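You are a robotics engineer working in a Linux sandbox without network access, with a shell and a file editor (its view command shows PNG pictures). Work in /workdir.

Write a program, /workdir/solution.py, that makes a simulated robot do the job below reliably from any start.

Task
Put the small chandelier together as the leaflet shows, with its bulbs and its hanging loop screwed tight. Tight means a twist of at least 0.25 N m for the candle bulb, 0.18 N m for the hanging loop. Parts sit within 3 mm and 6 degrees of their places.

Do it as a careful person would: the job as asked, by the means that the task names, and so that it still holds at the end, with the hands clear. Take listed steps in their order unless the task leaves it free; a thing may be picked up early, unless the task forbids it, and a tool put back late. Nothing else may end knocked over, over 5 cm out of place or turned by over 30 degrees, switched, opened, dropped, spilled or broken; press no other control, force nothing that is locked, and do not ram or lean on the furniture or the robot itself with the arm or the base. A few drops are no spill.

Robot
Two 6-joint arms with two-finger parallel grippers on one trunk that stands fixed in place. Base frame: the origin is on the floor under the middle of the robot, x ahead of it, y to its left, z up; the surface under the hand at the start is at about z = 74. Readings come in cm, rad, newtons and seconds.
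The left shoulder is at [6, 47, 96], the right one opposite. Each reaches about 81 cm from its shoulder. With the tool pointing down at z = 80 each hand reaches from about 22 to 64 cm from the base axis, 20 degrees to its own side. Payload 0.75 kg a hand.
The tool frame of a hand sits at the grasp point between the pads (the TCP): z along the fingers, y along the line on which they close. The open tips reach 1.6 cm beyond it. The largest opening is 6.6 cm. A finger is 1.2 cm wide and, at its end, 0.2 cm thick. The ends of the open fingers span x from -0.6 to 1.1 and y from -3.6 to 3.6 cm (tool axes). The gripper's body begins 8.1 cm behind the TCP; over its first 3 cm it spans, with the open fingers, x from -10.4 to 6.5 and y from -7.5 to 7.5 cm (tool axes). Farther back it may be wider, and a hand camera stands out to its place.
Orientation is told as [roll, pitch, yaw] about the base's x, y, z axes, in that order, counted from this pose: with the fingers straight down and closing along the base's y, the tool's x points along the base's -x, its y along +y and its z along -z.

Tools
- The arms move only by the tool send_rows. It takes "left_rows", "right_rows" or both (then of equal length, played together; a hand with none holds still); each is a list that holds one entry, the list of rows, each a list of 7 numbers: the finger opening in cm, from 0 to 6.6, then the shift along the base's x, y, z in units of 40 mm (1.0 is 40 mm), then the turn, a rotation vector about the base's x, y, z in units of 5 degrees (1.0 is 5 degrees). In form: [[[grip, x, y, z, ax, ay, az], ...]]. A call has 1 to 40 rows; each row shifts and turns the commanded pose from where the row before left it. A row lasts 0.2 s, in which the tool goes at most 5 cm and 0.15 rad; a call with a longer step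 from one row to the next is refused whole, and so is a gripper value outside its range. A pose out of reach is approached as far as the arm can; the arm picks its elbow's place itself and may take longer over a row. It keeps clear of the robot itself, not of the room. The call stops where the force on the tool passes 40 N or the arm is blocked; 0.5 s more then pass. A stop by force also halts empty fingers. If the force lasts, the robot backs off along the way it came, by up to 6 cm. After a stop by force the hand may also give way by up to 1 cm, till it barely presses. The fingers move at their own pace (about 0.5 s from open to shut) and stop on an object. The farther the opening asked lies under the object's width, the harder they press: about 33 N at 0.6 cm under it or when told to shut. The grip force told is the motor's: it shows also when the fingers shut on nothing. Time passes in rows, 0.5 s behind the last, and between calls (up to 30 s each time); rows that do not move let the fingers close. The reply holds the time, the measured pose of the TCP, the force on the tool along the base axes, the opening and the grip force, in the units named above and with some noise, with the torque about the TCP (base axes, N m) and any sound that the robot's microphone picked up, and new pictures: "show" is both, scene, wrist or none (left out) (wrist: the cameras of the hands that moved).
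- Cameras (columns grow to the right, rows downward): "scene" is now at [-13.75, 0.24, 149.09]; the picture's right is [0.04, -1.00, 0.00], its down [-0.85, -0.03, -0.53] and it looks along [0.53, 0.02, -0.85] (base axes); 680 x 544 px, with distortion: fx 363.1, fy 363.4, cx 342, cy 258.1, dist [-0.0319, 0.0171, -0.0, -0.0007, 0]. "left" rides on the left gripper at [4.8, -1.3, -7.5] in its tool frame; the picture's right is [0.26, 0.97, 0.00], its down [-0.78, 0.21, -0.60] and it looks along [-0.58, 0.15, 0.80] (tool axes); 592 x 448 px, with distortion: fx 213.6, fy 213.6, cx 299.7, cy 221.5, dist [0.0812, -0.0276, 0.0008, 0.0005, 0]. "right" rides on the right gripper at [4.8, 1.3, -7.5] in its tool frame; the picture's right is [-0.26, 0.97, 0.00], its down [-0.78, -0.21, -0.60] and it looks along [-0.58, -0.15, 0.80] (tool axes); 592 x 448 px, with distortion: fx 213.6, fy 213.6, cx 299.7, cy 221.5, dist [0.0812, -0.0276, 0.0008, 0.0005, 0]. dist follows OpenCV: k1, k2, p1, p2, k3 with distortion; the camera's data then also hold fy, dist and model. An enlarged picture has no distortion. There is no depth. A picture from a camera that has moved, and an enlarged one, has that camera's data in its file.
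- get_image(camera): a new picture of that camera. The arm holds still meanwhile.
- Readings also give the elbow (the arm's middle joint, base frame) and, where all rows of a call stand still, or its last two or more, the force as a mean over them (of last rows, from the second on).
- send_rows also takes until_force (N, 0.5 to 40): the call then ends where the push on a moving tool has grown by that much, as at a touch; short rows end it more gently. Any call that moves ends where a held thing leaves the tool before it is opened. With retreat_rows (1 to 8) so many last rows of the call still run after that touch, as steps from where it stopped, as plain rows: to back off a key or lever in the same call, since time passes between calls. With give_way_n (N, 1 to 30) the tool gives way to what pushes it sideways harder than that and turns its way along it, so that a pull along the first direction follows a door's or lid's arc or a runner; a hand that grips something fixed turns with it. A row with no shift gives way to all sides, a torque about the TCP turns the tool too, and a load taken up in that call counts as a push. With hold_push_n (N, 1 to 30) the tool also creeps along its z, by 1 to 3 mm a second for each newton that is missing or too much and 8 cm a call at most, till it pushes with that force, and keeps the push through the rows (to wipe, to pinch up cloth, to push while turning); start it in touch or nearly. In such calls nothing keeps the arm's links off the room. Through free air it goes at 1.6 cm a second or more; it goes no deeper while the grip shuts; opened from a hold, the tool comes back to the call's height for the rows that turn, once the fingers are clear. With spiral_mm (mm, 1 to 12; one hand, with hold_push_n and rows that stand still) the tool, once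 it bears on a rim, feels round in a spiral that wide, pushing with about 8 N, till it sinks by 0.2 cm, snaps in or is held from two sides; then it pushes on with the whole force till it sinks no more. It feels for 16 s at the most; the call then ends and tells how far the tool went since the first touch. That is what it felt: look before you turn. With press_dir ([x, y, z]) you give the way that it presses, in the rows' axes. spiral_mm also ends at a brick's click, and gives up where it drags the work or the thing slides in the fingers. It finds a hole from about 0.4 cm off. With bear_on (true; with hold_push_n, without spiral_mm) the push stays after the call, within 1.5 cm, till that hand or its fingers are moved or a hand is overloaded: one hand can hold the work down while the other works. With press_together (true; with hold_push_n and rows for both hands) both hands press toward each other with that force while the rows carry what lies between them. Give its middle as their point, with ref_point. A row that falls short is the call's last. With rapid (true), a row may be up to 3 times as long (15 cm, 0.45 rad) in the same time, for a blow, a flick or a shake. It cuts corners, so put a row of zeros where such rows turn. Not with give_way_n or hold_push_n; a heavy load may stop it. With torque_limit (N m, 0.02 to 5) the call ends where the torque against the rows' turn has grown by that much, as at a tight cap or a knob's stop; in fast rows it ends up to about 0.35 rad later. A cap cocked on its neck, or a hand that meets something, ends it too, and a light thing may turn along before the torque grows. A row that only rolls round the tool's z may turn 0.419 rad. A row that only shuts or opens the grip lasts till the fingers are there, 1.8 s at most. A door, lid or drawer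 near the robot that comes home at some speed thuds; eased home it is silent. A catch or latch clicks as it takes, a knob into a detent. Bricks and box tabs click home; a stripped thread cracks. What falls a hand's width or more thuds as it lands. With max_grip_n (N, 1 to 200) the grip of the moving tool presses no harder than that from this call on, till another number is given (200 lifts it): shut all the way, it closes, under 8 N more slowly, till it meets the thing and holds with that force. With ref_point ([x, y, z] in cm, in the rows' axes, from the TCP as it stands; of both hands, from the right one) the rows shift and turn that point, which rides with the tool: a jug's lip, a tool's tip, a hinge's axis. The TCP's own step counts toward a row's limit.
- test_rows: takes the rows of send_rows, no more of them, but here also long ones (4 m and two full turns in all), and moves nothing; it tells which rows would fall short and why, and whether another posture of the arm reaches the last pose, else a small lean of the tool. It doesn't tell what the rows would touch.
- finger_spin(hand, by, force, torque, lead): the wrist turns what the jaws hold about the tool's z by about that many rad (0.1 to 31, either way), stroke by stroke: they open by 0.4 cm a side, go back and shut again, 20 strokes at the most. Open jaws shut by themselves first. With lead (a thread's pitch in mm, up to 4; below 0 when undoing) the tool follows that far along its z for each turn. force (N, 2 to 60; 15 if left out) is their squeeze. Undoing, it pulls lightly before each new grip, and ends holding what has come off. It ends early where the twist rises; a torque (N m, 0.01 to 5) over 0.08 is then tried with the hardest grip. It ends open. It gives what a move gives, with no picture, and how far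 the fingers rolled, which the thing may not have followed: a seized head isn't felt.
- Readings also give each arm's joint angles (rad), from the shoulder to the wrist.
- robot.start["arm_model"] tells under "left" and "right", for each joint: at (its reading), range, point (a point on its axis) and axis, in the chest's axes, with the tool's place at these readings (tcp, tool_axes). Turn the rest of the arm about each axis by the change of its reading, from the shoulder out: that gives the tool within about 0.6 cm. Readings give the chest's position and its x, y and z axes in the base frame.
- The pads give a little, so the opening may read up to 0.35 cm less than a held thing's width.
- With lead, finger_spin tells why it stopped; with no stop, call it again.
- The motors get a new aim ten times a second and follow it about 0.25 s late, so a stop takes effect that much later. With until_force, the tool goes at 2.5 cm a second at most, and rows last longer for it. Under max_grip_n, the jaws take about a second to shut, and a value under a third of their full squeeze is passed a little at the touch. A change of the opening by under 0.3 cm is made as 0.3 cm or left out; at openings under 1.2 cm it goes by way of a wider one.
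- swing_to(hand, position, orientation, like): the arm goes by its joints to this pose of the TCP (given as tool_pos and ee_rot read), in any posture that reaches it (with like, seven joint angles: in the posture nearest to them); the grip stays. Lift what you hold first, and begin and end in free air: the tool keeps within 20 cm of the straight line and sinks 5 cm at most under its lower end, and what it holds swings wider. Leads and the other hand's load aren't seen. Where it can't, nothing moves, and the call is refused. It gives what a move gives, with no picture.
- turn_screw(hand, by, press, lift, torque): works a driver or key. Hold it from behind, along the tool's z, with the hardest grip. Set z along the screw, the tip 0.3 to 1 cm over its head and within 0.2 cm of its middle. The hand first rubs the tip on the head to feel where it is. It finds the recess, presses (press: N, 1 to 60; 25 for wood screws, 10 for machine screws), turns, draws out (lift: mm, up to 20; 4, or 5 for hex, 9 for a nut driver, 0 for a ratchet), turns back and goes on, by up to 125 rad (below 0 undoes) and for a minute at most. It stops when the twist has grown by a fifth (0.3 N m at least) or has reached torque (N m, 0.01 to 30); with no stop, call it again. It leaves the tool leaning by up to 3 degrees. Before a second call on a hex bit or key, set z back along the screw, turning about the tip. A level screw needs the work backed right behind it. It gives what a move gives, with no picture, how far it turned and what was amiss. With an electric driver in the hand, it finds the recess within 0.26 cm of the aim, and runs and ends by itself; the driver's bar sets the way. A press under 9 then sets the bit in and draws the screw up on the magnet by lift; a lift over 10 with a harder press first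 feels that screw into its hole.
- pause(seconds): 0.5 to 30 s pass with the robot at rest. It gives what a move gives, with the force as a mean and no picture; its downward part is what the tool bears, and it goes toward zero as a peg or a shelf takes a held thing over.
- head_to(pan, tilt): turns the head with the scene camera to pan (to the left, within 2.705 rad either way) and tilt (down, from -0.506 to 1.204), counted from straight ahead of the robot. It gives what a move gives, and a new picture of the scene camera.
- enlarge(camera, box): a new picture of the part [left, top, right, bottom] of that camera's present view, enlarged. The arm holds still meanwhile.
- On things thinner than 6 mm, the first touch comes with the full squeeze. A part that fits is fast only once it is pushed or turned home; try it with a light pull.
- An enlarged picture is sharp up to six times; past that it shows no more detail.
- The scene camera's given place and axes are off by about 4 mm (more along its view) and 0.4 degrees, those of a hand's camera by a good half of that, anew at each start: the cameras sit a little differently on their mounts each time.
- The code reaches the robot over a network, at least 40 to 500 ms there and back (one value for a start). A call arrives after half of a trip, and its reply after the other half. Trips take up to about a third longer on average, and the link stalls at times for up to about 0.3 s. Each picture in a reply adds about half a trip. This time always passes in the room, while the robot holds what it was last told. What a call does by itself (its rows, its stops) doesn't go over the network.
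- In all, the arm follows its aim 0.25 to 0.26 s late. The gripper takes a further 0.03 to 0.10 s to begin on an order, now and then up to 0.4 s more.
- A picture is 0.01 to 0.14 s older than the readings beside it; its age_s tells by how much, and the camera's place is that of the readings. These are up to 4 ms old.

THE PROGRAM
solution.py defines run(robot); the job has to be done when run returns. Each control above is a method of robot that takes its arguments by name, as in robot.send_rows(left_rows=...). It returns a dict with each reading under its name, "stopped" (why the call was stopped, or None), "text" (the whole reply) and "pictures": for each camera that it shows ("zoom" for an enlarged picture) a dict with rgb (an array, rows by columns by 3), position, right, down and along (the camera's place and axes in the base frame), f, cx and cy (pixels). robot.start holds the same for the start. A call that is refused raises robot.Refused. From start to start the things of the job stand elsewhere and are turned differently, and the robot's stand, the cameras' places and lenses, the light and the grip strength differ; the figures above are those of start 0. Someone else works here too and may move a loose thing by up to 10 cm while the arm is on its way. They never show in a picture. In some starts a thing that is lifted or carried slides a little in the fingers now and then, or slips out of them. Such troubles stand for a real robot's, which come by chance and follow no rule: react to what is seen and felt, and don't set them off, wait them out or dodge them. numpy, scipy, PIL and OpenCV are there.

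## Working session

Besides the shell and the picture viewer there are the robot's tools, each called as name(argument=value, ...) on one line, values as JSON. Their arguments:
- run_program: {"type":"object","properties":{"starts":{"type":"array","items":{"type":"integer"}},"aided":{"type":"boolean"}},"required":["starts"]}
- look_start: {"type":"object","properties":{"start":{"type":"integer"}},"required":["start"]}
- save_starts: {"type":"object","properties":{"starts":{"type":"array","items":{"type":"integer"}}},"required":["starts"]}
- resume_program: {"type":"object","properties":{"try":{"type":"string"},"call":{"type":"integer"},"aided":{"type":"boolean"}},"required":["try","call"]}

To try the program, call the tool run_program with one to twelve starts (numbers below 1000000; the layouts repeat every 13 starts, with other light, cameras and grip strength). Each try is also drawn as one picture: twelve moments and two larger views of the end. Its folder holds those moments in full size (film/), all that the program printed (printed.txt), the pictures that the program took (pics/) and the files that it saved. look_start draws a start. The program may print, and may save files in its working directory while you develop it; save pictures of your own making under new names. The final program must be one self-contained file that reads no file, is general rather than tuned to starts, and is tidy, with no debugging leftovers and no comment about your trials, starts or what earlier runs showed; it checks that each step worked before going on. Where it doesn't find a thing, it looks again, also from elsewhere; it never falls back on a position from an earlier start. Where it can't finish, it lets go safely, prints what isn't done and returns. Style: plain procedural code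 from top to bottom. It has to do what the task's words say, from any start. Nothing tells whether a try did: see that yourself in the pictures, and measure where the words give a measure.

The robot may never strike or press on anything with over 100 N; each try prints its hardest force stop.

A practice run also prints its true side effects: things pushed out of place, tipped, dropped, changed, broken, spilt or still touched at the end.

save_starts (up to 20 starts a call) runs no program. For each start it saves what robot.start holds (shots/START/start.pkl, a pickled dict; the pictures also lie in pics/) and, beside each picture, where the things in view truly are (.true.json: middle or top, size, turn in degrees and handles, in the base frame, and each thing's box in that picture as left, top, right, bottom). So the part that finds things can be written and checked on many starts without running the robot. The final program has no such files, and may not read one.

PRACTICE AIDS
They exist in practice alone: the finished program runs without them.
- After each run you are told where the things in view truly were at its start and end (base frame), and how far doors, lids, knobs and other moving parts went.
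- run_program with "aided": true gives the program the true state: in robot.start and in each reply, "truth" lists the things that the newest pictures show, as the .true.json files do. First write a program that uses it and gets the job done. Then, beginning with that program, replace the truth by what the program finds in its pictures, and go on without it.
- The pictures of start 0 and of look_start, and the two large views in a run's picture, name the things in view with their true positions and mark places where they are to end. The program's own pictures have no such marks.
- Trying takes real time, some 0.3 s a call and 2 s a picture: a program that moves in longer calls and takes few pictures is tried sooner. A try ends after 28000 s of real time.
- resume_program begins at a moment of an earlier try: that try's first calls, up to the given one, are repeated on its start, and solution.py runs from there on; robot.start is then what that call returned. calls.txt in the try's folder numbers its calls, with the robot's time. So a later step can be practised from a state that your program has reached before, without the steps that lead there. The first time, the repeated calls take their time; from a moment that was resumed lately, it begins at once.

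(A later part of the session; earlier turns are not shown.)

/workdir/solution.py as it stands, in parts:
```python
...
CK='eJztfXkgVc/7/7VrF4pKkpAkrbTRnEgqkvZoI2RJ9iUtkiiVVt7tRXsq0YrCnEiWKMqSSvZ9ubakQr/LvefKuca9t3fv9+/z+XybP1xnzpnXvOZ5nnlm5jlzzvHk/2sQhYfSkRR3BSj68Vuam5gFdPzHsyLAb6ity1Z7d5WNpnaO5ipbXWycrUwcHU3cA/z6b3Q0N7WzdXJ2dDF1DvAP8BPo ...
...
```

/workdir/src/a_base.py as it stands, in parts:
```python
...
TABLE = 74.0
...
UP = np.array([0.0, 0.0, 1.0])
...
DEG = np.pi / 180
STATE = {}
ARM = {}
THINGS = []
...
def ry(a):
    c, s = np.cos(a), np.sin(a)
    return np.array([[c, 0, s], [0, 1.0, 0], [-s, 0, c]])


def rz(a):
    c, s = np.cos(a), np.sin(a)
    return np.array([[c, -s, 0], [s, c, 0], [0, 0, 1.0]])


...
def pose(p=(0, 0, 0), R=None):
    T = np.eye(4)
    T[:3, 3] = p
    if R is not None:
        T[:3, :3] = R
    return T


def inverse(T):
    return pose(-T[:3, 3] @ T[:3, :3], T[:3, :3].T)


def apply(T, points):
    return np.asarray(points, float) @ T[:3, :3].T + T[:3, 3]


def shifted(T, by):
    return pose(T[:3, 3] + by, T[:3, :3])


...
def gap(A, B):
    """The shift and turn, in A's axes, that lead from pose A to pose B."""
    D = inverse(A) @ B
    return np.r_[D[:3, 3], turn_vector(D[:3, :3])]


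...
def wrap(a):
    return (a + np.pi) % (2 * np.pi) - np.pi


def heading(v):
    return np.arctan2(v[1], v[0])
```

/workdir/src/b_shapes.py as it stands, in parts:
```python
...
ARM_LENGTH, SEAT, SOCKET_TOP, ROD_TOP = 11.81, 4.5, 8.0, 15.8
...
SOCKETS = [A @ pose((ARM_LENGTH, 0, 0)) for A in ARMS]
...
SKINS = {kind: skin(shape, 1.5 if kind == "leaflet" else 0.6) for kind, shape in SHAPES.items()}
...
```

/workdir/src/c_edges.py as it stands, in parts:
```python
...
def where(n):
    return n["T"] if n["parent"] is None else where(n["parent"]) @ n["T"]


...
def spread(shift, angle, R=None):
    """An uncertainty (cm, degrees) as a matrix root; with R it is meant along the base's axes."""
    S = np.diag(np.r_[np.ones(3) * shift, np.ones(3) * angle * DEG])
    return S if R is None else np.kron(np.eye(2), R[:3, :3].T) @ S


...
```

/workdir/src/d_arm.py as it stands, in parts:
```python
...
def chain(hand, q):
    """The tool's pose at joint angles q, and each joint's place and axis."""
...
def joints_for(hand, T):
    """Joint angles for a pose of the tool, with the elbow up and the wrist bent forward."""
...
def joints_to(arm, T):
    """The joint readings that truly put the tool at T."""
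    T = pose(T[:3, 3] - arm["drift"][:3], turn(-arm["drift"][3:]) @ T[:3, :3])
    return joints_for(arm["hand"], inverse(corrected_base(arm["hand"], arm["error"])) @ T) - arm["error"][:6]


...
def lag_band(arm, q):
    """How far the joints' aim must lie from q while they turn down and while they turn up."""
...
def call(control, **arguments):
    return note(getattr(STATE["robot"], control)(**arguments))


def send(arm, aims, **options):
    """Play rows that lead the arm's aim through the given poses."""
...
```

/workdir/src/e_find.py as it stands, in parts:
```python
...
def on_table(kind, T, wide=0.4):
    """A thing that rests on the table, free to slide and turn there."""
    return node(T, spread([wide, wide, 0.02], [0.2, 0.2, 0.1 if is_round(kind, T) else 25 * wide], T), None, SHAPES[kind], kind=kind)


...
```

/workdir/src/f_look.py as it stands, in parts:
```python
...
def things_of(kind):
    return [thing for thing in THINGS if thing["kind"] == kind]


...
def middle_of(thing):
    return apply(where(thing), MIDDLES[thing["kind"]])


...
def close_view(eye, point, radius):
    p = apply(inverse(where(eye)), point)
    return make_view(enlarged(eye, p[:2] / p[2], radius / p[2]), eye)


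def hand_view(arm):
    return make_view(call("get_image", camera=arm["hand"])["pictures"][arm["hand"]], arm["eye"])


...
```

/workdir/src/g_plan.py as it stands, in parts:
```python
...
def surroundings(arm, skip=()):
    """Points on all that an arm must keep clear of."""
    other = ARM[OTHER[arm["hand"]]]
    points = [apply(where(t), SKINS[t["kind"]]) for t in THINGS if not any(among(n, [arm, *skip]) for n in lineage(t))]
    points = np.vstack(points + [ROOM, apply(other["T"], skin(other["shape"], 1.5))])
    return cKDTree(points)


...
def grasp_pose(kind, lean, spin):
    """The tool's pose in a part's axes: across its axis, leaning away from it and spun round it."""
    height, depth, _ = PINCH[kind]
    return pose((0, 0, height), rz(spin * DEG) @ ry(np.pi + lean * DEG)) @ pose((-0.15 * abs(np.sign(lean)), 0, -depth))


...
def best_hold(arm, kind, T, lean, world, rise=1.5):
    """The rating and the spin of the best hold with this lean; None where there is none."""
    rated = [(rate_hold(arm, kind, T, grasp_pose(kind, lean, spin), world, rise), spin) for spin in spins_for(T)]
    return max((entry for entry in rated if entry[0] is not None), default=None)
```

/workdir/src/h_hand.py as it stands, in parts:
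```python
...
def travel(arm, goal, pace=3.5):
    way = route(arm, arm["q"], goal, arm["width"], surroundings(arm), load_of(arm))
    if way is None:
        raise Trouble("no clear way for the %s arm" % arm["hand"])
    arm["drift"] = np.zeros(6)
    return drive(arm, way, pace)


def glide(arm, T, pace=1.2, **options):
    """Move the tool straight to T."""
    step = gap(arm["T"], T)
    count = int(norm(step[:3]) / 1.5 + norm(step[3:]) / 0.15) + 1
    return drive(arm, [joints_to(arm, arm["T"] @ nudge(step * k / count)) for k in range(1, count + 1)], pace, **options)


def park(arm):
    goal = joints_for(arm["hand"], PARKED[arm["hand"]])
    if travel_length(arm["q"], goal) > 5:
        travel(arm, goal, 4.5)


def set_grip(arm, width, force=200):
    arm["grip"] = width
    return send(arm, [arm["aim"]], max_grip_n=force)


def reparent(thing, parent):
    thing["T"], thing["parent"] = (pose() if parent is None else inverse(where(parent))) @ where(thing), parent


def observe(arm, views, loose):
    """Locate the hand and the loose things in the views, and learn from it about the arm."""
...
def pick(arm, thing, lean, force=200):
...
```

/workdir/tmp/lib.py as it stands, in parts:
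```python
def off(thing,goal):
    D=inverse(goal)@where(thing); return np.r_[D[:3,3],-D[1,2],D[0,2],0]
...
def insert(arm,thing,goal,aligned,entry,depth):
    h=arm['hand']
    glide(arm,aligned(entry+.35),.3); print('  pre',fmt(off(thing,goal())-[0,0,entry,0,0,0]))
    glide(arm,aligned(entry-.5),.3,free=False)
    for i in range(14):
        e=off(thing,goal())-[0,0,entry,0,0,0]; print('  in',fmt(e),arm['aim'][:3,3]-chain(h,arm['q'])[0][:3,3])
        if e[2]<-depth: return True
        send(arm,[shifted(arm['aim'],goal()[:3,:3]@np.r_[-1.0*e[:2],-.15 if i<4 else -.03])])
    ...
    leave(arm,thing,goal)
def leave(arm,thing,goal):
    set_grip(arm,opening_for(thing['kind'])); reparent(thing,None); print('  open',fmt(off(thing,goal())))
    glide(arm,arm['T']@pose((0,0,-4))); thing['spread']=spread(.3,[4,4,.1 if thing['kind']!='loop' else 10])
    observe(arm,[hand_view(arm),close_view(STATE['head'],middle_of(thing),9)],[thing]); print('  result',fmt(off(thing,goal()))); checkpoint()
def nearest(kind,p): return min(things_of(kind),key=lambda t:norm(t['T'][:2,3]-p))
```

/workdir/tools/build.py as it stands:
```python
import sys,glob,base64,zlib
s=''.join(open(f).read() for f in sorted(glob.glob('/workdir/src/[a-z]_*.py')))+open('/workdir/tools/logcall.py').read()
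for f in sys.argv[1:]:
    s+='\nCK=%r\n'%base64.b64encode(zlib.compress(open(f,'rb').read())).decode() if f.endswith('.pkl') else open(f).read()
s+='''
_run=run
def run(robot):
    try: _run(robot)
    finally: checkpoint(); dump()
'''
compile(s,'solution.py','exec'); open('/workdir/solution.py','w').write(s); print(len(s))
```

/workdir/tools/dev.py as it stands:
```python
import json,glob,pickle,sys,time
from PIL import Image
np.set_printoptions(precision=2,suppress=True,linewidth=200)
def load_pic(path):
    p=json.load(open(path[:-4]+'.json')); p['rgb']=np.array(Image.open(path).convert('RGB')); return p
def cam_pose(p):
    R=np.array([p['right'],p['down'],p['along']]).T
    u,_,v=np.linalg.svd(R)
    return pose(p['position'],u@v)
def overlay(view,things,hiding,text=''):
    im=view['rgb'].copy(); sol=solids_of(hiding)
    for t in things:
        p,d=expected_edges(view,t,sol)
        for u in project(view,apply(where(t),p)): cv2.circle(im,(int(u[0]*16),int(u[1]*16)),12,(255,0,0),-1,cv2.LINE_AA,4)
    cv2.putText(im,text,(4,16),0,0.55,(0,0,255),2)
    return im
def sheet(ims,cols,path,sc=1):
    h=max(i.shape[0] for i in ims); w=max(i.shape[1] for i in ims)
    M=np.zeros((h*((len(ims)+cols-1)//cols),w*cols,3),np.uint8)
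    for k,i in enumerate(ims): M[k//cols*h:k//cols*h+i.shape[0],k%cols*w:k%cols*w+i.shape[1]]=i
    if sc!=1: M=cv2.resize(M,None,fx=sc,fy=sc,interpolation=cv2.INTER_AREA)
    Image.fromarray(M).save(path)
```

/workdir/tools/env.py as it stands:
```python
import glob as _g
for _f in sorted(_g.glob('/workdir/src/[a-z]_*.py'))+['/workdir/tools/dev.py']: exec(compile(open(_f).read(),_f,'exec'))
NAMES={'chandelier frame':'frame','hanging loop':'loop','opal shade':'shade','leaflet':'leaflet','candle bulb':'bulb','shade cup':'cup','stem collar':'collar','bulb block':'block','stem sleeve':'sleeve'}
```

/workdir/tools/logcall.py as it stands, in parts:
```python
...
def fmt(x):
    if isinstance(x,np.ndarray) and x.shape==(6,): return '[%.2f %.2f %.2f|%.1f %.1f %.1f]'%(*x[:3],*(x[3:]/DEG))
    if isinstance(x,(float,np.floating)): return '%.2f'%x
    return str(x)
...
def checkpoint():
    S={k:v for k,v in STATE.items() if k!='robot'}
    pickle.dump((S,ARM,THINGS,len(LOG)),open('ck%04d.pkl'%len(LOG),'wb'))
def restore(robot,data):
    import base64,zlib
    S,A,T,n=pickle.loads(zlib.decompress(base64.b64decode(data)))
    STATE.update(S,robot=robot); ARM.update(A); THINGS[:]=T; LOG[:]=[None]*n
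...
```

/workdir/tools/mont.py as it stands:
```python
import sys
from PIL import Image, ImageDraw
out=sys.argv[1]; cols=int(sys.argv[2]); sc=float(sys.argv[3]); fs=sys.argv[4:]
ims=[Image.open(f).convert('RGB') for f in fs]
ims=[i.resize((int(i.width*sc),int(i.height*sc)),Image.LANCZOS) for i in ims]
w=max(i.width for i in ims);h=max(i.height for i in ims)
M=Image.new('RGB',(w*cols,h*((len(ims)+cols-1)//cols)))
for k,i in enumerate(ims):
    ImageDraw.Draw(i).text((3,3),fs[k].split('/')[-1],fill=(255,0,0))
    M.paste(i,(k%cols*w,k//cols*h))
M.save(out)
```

View /workdir/tmp/a.png

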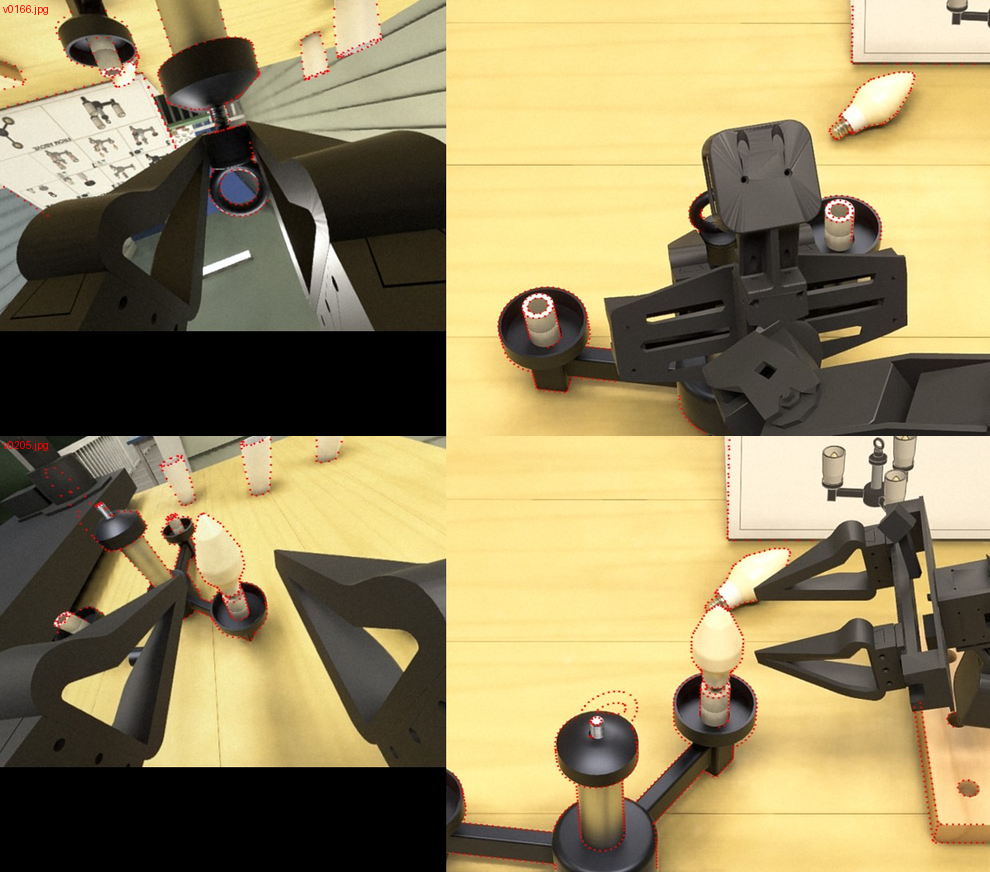

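```bash
cd /workdir && cat >> tmp/lib.py <<'E'
def from_above(arm,T,height,roll):
    G=T@pose((0,0,height),ry(np.pi)); q=joints_to(arm,G); return G@pose(R=rz(roll-q[5]))
def roll(arm,angle,step=.2,down=0,**k):
    h=arm['hand']; n=int(np.ceil(abs(angle)/step)); z=arm['aim'][:3,2]; q0=arm['q'][5]
    r=call('send_rows',**{h+'_rows':[[np.r_[arm['grip'],z*down/4/n,z*angle/n/(5*DEG)].tolist()]*n]},**k)
    arm['aim']=arm['aim']@pose((0,0,down),rz(angle if not r['stopped'] else arm['q'][5]-q0)); return r
def relax(arm): return send(arm,[chain(arm['hand'],arm['q']+lag_band(arm,arm['q']).mean(0))[0]])
def tq(arm): return '%.2f/%.3f'%(arm['torque']@arm['aim'][:3,2],wrap(joints_for(arm['hand'],arm['aim'])[5]-arm['q'][5]))
E
cat > tmp/exp.py <<'E'
def run(robot):
    restore(robot,CK); L,R=ARM['left'],ARM['right']; frame=things_of('frame')[0]
    THINGS[:]=[t for t in THINGS if t['kind']!='loop']
    t=nearest('bulb',[46,-2]); S=frame['T']@SOCKETS[2]@pose((0,0,SOCKET_TOP-.5)); R['grip']=5
    travel(R,joints_to(R,from_above(R,S,9,-2.5))); observe(R,[hand_view(R)],[frame]); S=frame['T']@SOCKETS[2]@pose((0,0,SOCKET_TOP-.5))
    glide(R,from_above(R,S,5.5,-2.5)); glide(R,from_above(R,S,4.7,-2.5),.4); checkpoint()
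    for s in range(7):
        set_grip(R,0,20); o=[]
        for i in range(5):
            r=roll(R,1.0,.15,torque_limit=.4); o.append(tq(R))
            if r['stopped']: break
        print(s,R['width'],o,fmt(gap(from_above(R,S,4.7,R['q'][5]),R['T'])))
        set_grip(R,5); observe(R,[hand_view(R),close_view(STATE['head'],middle_of(t),9)],[t]); print('  ',fmt(off(t,S)))
        if r['stopped']: break
        roll(R,-2.5-R['q'][5],.4)
E
python tools/build.py runs/013_start2/ck0205.pkl tmp/lib.py tmp/exp.py
```

```text
88405
```

resume_program(try="013_start2", call=205)

```text
start 2: the program ran to its end; ended at 394 s after 52 calls; force stops 0; side effects: none; picture: runs/014_start2/film.png
truly, at the start (base frame, cm): chandelier frame middle [39.4, 3.0, 81.9], turned -127.0 degrees; shade cup middle [61.3, 21.5, 74.8], turned 87.0 degrees; opal shade middle [74.3, 39.4, 78.9], turned 126.0 degrees; shade cup middle [43.4, 29.1, 74.8], turned 63.0 degrees; opal shade middle [56.2, 33.9, 78.9], turned 32.0 degrees; shade cup middle [62.9, 9.6, 74.8], turned -96.0 degrees; opal shade middle [36.8, 42.3, 78.9], turned -3.0 degrees; stem sleeve middle [37.9, -27.1, 78.0], turned -2.0 degrees; stem collar middle [56.4, -40.1, 75.0], turned 103.0 degrees; candle bulb middle [33.0, -19.1, 75.6], turned 84.0 degrees; candle bulb middle [62.8, -5.4, 75.6], turned 95.0 degrees; candle bulb middle [53.9, -28.6, 75.6], turned 58.0 degrees; hanging loop middle [39.7, -35.9, 74.9], turned -175.0 degrees; bulb block middle [48.5, -19.5, 75.1], turned 0.0 degrees
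truly, at the end (base frame, cm): chandelier frame middle [38.5, 3.1, 81.9], turned -132.0 degrees; shade cup middle [38.6, 16.6, 79.4], turned -94.0 degrees; opal shade middle [74.3, 39.4, 78.9], turned 126.0 degrees; shade cup middle [25.1, 1.4, 79.4], turned -179.0 degrees; opal shade middle [56.2, 33.9, 78.9], turned 32.0 degrees; shade cup middle [45.0, -2.8, 79.4], turned 171.0 degrees; opal shade middle [36.8, 42.3, 78.9], turned -3.0 degrees; stem sleeve middle [36.3, 5.1, 82.6], turned 127.0 degrees; stem collar middle [36.3, 5.1, 87.6], turned 167.0 degrees; candle bulb middle [45.1, -2.8, 84.6], turned -85.0 degrees; candle bulb middle [62.8, -5.4, 75.6], turned 95.0 degrees; candle bulb middle [53.9, -28.6, 75.6], turned 58.0 degrees; hanging loop middle [34.2, -3.3, 75.0], turned -93.0 degrees; bulb block middle [48.5, -19.5, 75.1], turned 0.0 degrees; leaflet middle [78.4, -25.0, 87.3], turned -90.0 degrees
#207 observe right  [-0.01 -0.06 -0.12|0.2 0.0 -0.1] frame [0.01 0.04 0.01|0.0 -0.0 0.2] [(125, 132)]
0 2.86 ['-0.06/0.007', '-0.03/0.010', '-0.05/0.009', '-0.12/0.013', '-0.05/0.006'] [-1.42 -0.09 1.13|1.2 -0.8 0.8]
#218 observe right  [0.51 0.01 -0.19|-0.6 -0.3 -1.1] bulb [0.03 0.05 -0.16|-0.7 -0.0 -0.0] [(90, 92)]
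   [0.02 -0.06 -0.13|0.4 -0.5 0.0]
1 2.55 ['-0.04/0.007', '-0.06/0.004', '-0.07/0.011', '-0.08/0.007', '-0.02/0.004'] [-1.01 -0.42 2.55|1.3 -2.3 0.3]
#228 observe right  [0.45 0.25 -0.17|-0.6 -0.3 -1.6] bulb [-0.01 -0.01 -0.18|-0.0 0.0 -0.0] [(115, 125)]
   [0.04 -0.07 -0.31|0.5 -0.6 0.0]
2 2.65 ['-0.04/0.002', '-0.05/0.000', '-0.02/0.001', '-0.09/0.005', '-0.08/-0.001'] [-0.96 -0.17 2.28|1.4 -2.0 0.5]
#238 observe right  [0.59 0.27 -0.29|-1.0 -0.2 -2.2] bulb [0.02 0.02 -0.09|-0.3 -0.2 -0.0] [(111, 119)]
   [0.02 -0.06 -0.41|0.8 -0.7 0.0]
3 2.58 ['-0.06/0.000', '-0.04/-0.001', '-0.06/0.000', '-0.35/0.033', '-0.44/0.048'] [-0.60 -0.49 2.46|1.3 -2.2 0.0]
#248 observe right  [0.31 0.30 -0.22|0.5 -0.0 0.4] bulb [-0.68 0.42 -0.24|1.2 -0.6 -0.0] [(100, 115)]
   [0.09 -0.86 -0.65|0.5 0.6 0.0]
#254 send_rows STOPPED stopped in row 7 (right hand): the held thing left the tool; the commanded pose is now the measured one stopped in row 7 (right hand): the held thing left the tool; the commanded pose is now the measured one
4 0.0 ['-0.39/0.034', '-0.42/0.041', '-0.43/0.035', '-0.03/0.035'] [-2.34 -0.91 1.80|2.1 0.5 2.3]
#257 observe right  [-0.35 0.42 -0.21|-0.1 0.8 0.7] bulb [0.43 0.40 0.06|0.3 -0.2 0.0] [(133, 197)]
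   [-0.49 -0.75 -0.59|0.5 1.0 0.0]
```

```bash
cd /workdir && cat > tools/log.py <<'E'
import pickle,sys,glob
run,h,a,b=sys.argv[1],sys.argv[2],int(sys.argv[3]),int(sys.argv[4])
L=pickle.load(open(glob.glob('/workdir/runs/'+run+'*')[0]+'/log.pkl','rb'))
for i in range(a,min(b,len(L))+1):
    n,k,r=L[i-1]
    if h+'_tool_pos' in r: print(i,n[:4],len(k.get(h+'_rows',[[]])[0]),*[str(r[h+x]).replace(',','') for x in('_tool_pos','_ee_rot','_ft_force','_wrist_torque','_grip_width','_grip_force')])
E
python tools/log.py 014 right 208 226; python tools/mont.py tmp/a.png 1 0.8 runs/014_start2/v0{218,228}.jpg
```

```text
208 send 6 [45.98 -2.28 86.28] [0.017 0.04 -2.937] [-6.4 -7.0 0.0] [0.24 -0.07 -0.01] 5.03 0.0
209 send 2 [45.87 -2.49 85.06] [0.037 0.024 -2.937] [-7.1 -9.0 0.3] [0.18 -0.05 -0.01] 5.03 0.1
210 send 1 [45.75 -2.31 85.02] [0.036 0.028 -2.928] [7.7 9.6 5.5] [-0.31 0.18 -0.01] 2.89 19.6
211 send 7 [45.66 -2.08 84.96] [-0.01 0.045 2.365] [6.7 8.3 4.8] [0.01 0.08 0.06] 2.89 18.6
212 send 7 [45.95 -2.47 84.93] [-0.04 0.028 1.358] [2.2 2.5 5.8] [-0.18 0.05 0.02] 2.89 19.1
213 send 7 [46.54 -3.15 84.86] [-0.045 -0.014 0.344] [-4.2 -8.4 -0.1] [0.43 -0.06 0.07] 2.89 18.8
214 send 7 [46.75 -3.6 84.78] [-0.019 -0.049 -0.658] [8.5 4.1 6.4] [-0.25 0.31 0.1] 2.86 18.7
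215 send 7 [46.46 -3.33 84.74] [0.028 -0.04 -1.66] [-8.7 -13.2 0.2] [0.15 -0.22 0.06] 2.86 18.2
216 send 1 [45.72 -2.39 85.0] [0.032 -0.03 -1.65] [-7.5 -7.9 1.3] [0.14 -0.19 0.02] 4.96 0.1
219 send 13 [45.61 -2.64 83.47] [0.052 0.009 -2.936] [12.0 13.0 -3.6] [-0.09 0.19 -0.05] 4.96 0.1
220 send 1 [45.6 -2.64 83.47] [0.052 0.009 -2.93] [5.8 7.4 -0.4] [0.1 -0.17 0.0] 2.55 19.7
221 send 7 [45.44 -2.56 83.39] [0.026 0.047 2.367] [10.3 12.8 -3.4] [-0.17 0.16 0.03] 2.55 19.4
222 send 7 [45.83 -2.89 83.31] [-0.024 0.05 1.354] [6.4 8.2 -5.6] [-0.1 0.38 0.05] 2.55 18.9
223 send 7 [46.34 -3.49 83.35] [-0.061 0.009 0.349] [7.9 4.8 -7.4] [0.22 0.18 0.08] 2.55 19.6
224 send 7 [46.36 -3.49 83.62] [-0.04 -0.045 -0.656] [4.3 1.1 -6.6] [-0.05 0.12 0.08] 2.55 18.6
225 send 7 [46.1 -3.39 83.23] [0.016 -0.057 -1.653] [10.7 9.5 -7.0] [-0.17 0.52 0.0] 2.55 18.6
226 send 1 [45.5 -2.71 83.33] [0.018 -0.054 -1.647] [-0.2 -0.8 -5.6] [0.09 -0.17 0.02] 5.03 0.0
```

View /workdir/tmp/a.png

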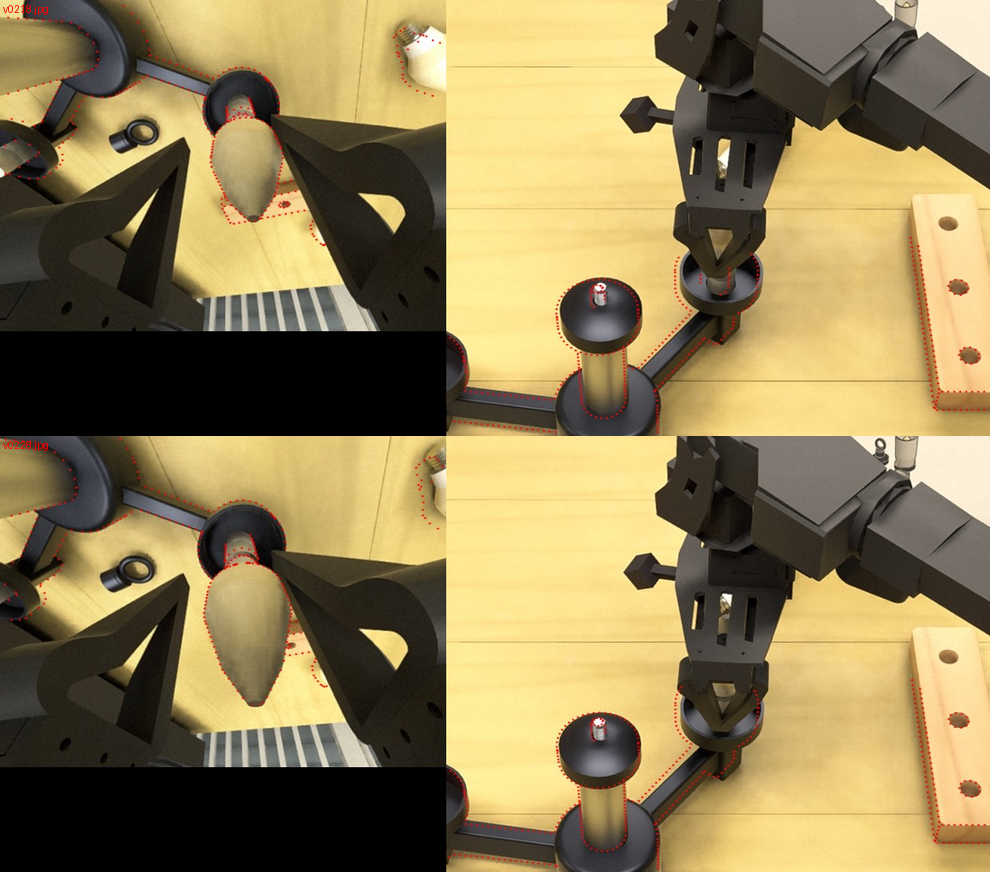

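```bash
cd /workdir
python - <<'E'
s=open('/workdir/tmp/lib.py').read()
s=s.replace("def leave(arm,thing,goal):\n","def leave(arm,thing,goal):\n    relax(arm)\n").replace("for i in range(14):","for i in range(7):")
open('/workdir/tmp/lib.py','w').write(s)
E
cat > tmp/exp.py <<'E'
def run(robot):
    restore(robot,CK); L,R=ARM['left'],ARM['right']; frame=things_of('frame')[0]
    t=things_of('loop')[0]; W=surroundings(R,[t]); spot=pose((40,-38,TABLE))
    pick(R,t,60); spin=best_hold(R,'loop',spot,45,W)[1]; print(spin)
    tool=spot@grasp_pose('loop',45,spin)
    travel(R,joints_to(R,shifted(tool,2.5*UP))); observe(R,[hand_view(R)],[t])
    low=apply(tool@t['T'],SKINS['loop'])[:,2].min()-TABLE; print(low)
    glide(R,shifted(tool,(.6-low)*UP),.4); glide(R,shifted(tool,(-.1-low)*UP),.3,free=False); print(apply(where(t),SKINS['loop'])[:,2].min())
    relax(R); set_grip(R,4.5); reparent(t,None); t.update(on_table('loop',pose((*t['T'][:2,3],TABLE),rz(heading(t['T'][:3,0])))))
    glide(R,R['T']@pose((0,0,-5))); observe(R,[hand_view(R)],[t]); checkpoint()
    tool=lambda h: min([t['T']@pose((0,0,h),rz(a)@ry(np.pi)) for a in (0,np.pi)],key=lambda T:abs(joints_to(R,T)[5]))
    travel(R,joints_to(R,tool(7))); observe(R,[hand_view(R)],[t]); glide(R,tool(3)); glide(R,tool(2.),.4); print(fmt(gap(tool(2),R['T'])))
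    set_grip(R,0); print(R['width']); reparent(t,R); t['spread']=spread(.2,4); glide(R,shifted(R['T'],3*UP))
    S=lambda: frame['T']@pose((0,0,ROD_TOP))
    travel(R,joints_to(R,from_above(R,S(),4,-2.7))); psi=heading((inverse(S())@where(t))[:3,0]); print(R['q'])
    aligned=lambda z: S()@pose((0,0,z),rz(psi))@inverse(t['T'])
    for z in (1.3,.7):
        glide(R,aligned(z),.4); observe(R,[hand_view(R),close_view(STATE['head'],middle_of(t),9)],[t,frame])
    print(t['T']); checkpoint()
    insert(R,t,S,aligned,0,1.2); checkpoint()
    o=[]
    for i in range(5):
        r=roll(R,1.1,.15,torque_limit=.3); print(tq(R),fmt(off(t,S())))
    leave(R,t,S)
E
python tools/build.py runs/012_start2/ck0135.pkl tmp/lib.py tmp/exp.py
```

```text
87687
```

resume_program(try="012_start2", call=135)

```text
start 2: the program crashed; ended at 230 s after 6 calls; force stops 0; side effects: light loop is still touched; picture: runs/015_start2/film.png
truly, at the start (base frame, cm): chandelier frame middle [39.4, 3.0, 81.9], turned -127.0 degrees; shade cup middle [61.3, 21.5, 74.8], turned 87.0 degrees; opal shade middle [74.3, 39.4, 78.9], turned 126.0 degrees; shade cup middle [43.4, 29.1, 74.8], turned 63.0 degrees; opal shade middle [56.2, 33.9, 78.9], turned 32.0 degrees; shade cup middle [62.9, 9.6, 74.8], turned -96.0 degrees; opal shade middle [36.8, 42.3, 78.9], turned -3.0 degrees; stem sleeve middle [37.9, -27.1, 78.0], turned -2.0 degrees; stem collar middle [56.4, -40.1, 75.0], turned 103.0 degrees; candle bulb middle [33.0, -19.1, 75.6], turned 84.0 degrees; candle bulb middle [62.8, -5.4, 75.6], turned 95.0 degrees; candle bulb middle [53.9, -28.6, 75.6], turned 58.0 degrees; hanging loop middle [39.7, -35.9, 74.9], turned -175.0 degrees; bulb block middle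 [48.5, -19.5, 75.1], turned 0.0 degrees
truly, at the end (base frame, cm): chandelier frame middle [39.4, 3.0, 81.9], turned -127.0 degrees; shade cup middle [38.6, 16.5, 79.4], turned -92.0 degrees; opal shade middle [74.3, 39.4, 78.9], turned 126.0 degrees; shade cup middle [26.2, 0.2, 79.4], turned -162.0 degrees; opal shade middle [56.2, 33.9, 78.9], turned 32.0 degrees; shade cup middle [46.5, -2.4, 79.4], turned 175.0 degrees; opal shade middle [36.8, 42.3, 78.9], turned -3.0 degrees; stem sleeve middle [37.1, 4.9, 82.6], turned 131.0 degrees; stem collar middle [37.1, 4.9, 87.6], turned 171.0 degrees; candle bulb middle [33.0, -19.1, 75.6], turned 84.0 degrees; candle bulb middle [62.8, -5.4, 75.6], turned 95.0 degrees; candle bulb middle [53.9, -28.6, 75.6], turned 58.0 degrees; hanging loop middle [39.8, -35.9, 77.7], turned -175.0 degrees; bulb block middle [48.5, -19.5, 75.1], turned 0.0 degrees; leaflet middle [78.4, -25.0, 87.3], turned -90.0 degrees
#137 observe right  [-0.00 0.02 0.01|0.0 0.0 -0.1] loop [0.05 0.01 0.02|0.0 -0.3 0.1] [(79, 79)]
#139 at grasp [0.03 -0.02 -0.03|0.1 0.2 0.0]
#140 gripped 2.28 32.30 [0.04 -0.00 -0.03|0.0 0.2 0.2]
Traceback (most recent call last):
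  File "solution.py", line 1267, in run
    try: _run(robot)
         ~~~~^^^^^^^
  File "solution.py", line 1243, in run
    pick(R,t,60); spin=best_hold(R,'loop',spot,45,W)[1]; print(spin)
                       ~~~~~~~~~~~~~~~~~~~~~~~~~~~~~^^^
TypeError: 'NoneType' object is not subscriptable
```

```bash
cd /workdir && sed -i "s/spot,45,W/spot,41,W/; s/'loop',45,spin/'loop',41,spin/" tmp/exp.py && python tools/build.py runs/012_start2/ck0135.pkl tmp/lib.py tmp/exp.py
```

```text
87687
```

resume_program(try="012_start2", call=135)

```text
start 2: the program ran to its end; ended at 280 s after 39 calls; force stops 0; side effects: none; picture: runs/016_start2/film.png
truly, at the start (base frame, cm): chandelier frame middle [39.4, 3.0, 81.9], turned -127.0 degrees; shade cup middle [61.3, 21.5, 74.8], turned 87.0 degrees; opal shade middle [74.3, 39.4, 78.9], turned 126.0 degrees; shade cup middle [43.4, 29.1, 74.8], turned 63.0 degrees; opal shade middle [56.2, 33.9, 78.9], turned 32.0 degrees; shade cup middle [62.9, 9.6, 74.8], turned -96.0 degrees; opal shade middle [36.8, 42.3, 78.9], turned -3.0 degrees; stem sleeve middle [37.9, -27.1, 78.0], turned -2.0 degrees; stem collar middle [56.4, -40.1, 75.0], turned 103.0 degrees; candle bulb middle [33.0, -19.1, 75.6], turned 84.0 degrees; candle bulb middle [62.8, -5.4, 75.6], turned 95.0 degrees; candle bulb middle [53.9, -28.6, 75.6], turned 58.0 degrees; hanging loop middle [39.7, -35.9, 74.9], turned -175.0 degrees; bulb block middle [48.5, -19.5, 75.1], turned 0.0 degrees
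truly, at the end (base frame, cm): chandelier frame middle [39.6, 3.0, 81.9], turned -127.0 degrees; shade cup middle [38.7, 16.5, 79.4], turned -92.0 degrees; opal shade middle [74.3, 39.4, 78.9], turned 126.0 degrees; shade cup middle [26.3, 0.3, 79.4], turned -162.0 degrees; opal shade middle [56.2, 33.9, 78.9], turned 32.0 degrees; shade cup middle [46.6, -2.4, 79.4], turned 175.0 degrees; opal shade middle [36.8, 42.3, 78.9], turned -3.0 degrees; stem sleeve middle [37.3, 4.9, 82.6], turned 133.0 degrees; stem collar middle [37.3, 4.9, 87.6], turned -151.0 degrees; candle bulb middle [33.0, -19.1, 75.6], turned 84.0 degrees; candle bulb middle [62.8, -5.4, 75.6], turned 95.0 degrees; hanging loop middle [28.9, 7.7, 75.0], turned -82.0 degrees; bulb block middle [48.5, -19.5, 75.1], turned 0.0 degrees
#137 observe right  [0.00 0.02 0.01|0.0 0.0 -0.1] loop [0.05 0.00 0.01|0.0 -0.3 0.1] [(78, 78)]
#139 at grasp [0.01 -0.19 0.04|0.3 0.1 0.1]
#140 gripped 2.28 32.30 [-0.01 -0.15 0.07|0.1 0.1 0.4]
345.0
#143 observe right  [0.00 0.00 0.00|0.0 0.0 0.0] loop [0.17 0.10 0.10|0.2 -2.8 -3.3] [(115, 117)]
-0.15860644441403338
74.04024153211707
#149 observe right  [0.02 -0.04 -0.01|0.2 0.2 -0.0] loop [0.11 -0.03 -0.00|0.0 0.0 1.4] [(47, 55)]
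#151 observe right  [0.27 0.03 -0.02|-0.3 -0.1 -0.1] loop [0.10 0.07 -0.00|-0.0 0.0 -0.6] [(44, 44)]
[-0.13 0.03 0.03|-0.3 -0.3 0.6]
2.28
[ 1.05  1.02  0.35 -0.09  1.76 -2.69]
#159 observe right  [0.15 -0.07 -0.08|0.2 -0.3 -0.1] loop [0.04 0.07 0.06|-0.1 -0.8 0.6] frame [0.04 0.04 0.01|0.0 -0.0 -0.1] [(68, 71), (359, 405)]
#162 observe right  [0.07 -0.06 -0.11|0.2 -0.3 -0.1] loop [-0.01 0.00 0.01|0.0 0.7 -0.1] frame [-0.00 0.00 0.01|0.0 -0.0 0.0] [(71, 75), (362, 404)]
[[ 1.   -0.02 -0.    0.09]
 [-0.02 -1.    0.   -0.03]
 [-0.   -0.   -1.    1.9 ]
 [ 0.    0.    0.    1.  ]]
  pre [-2.01 0.35 0.31|-1.0 -0.2 0.0]
  in [-1.93 0.51 -1.23|-0.5 0.8 0.0] [-0.2   0.47  0.1 ]
-0.02/0.001 [-1.28 1.75 -1.23|-0.1 0.5 0.0]
-0.04/0.004 [-1.07 2.09 -1.24|-0.1 0.2 0.0]
-0.04/0.002 [-1.79 1.61 -1.99|0.5 1.8 0.0]
-0.09/0.010 [-1.29 2.33 -2.02|0.7 1.2 0.0]
-0.04/0.005 [-1.10 2.73 -1.90|0.6 1.2 0.0]
#171 send_rows   heard: thud
  open [-1.18 3.70 -1.99|2.3 1.7 0.0]
#174 observe right  [0.11 -0.21 -0.03|-0.3 -0.3 0.0] loop [0.55 -0.20 -0.10|1.5 1.2 -0.5] [(17, 60)]
  result [-0.63 3.50 -2.11|3.8 2.9 0.0]
```

```bash
cd /workdir && python - <<'E'
s=open('tmp/exp.py').read()
s=s.replace("(40,-38,TABLE)","(52,6,TABLE)").replace("observe(R,[hand_view(R)],[t]); checkpoint()\n","observe(R,[hand_view(R)],[t]); park(R); checkpoint(); R=L; R['grip']=4.5\n")
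open('tmp/exp.py','w').write(s)
E
cat > tmp/a.py <<'E'
exec(open('tools/env.py').read())
S,A,T,n=pickle.load(open('runs/012_start2/ck0135.pkl','rb')); STATE.update(S); ARM.update(A); THINGS[:]=T
t=things_of('loop')[0]; L,R=ARM['left'],ARM['right']; W=surroundings(R,[t]); W2=surroundings(L,[t])
t0=time.time()
for x in range(26,60,3):
    print(x,[y for y in range(-9,28,3) if best_hold(L,'loop',pose((x,y,TABLE)),0,W2) and best_hold(R,'loop',pose((x,y,TABLE)),41,W)])
print(time.time()-t0)
E
OMP_NUM_THREADS=1 python tmp/a.py
```

```text
26 [-6]
29 [-6]
32 []
35 []
38 []
41 []
44 []
47 []
50 []
53 []
56 []
59 []
7.2717835903167725
```

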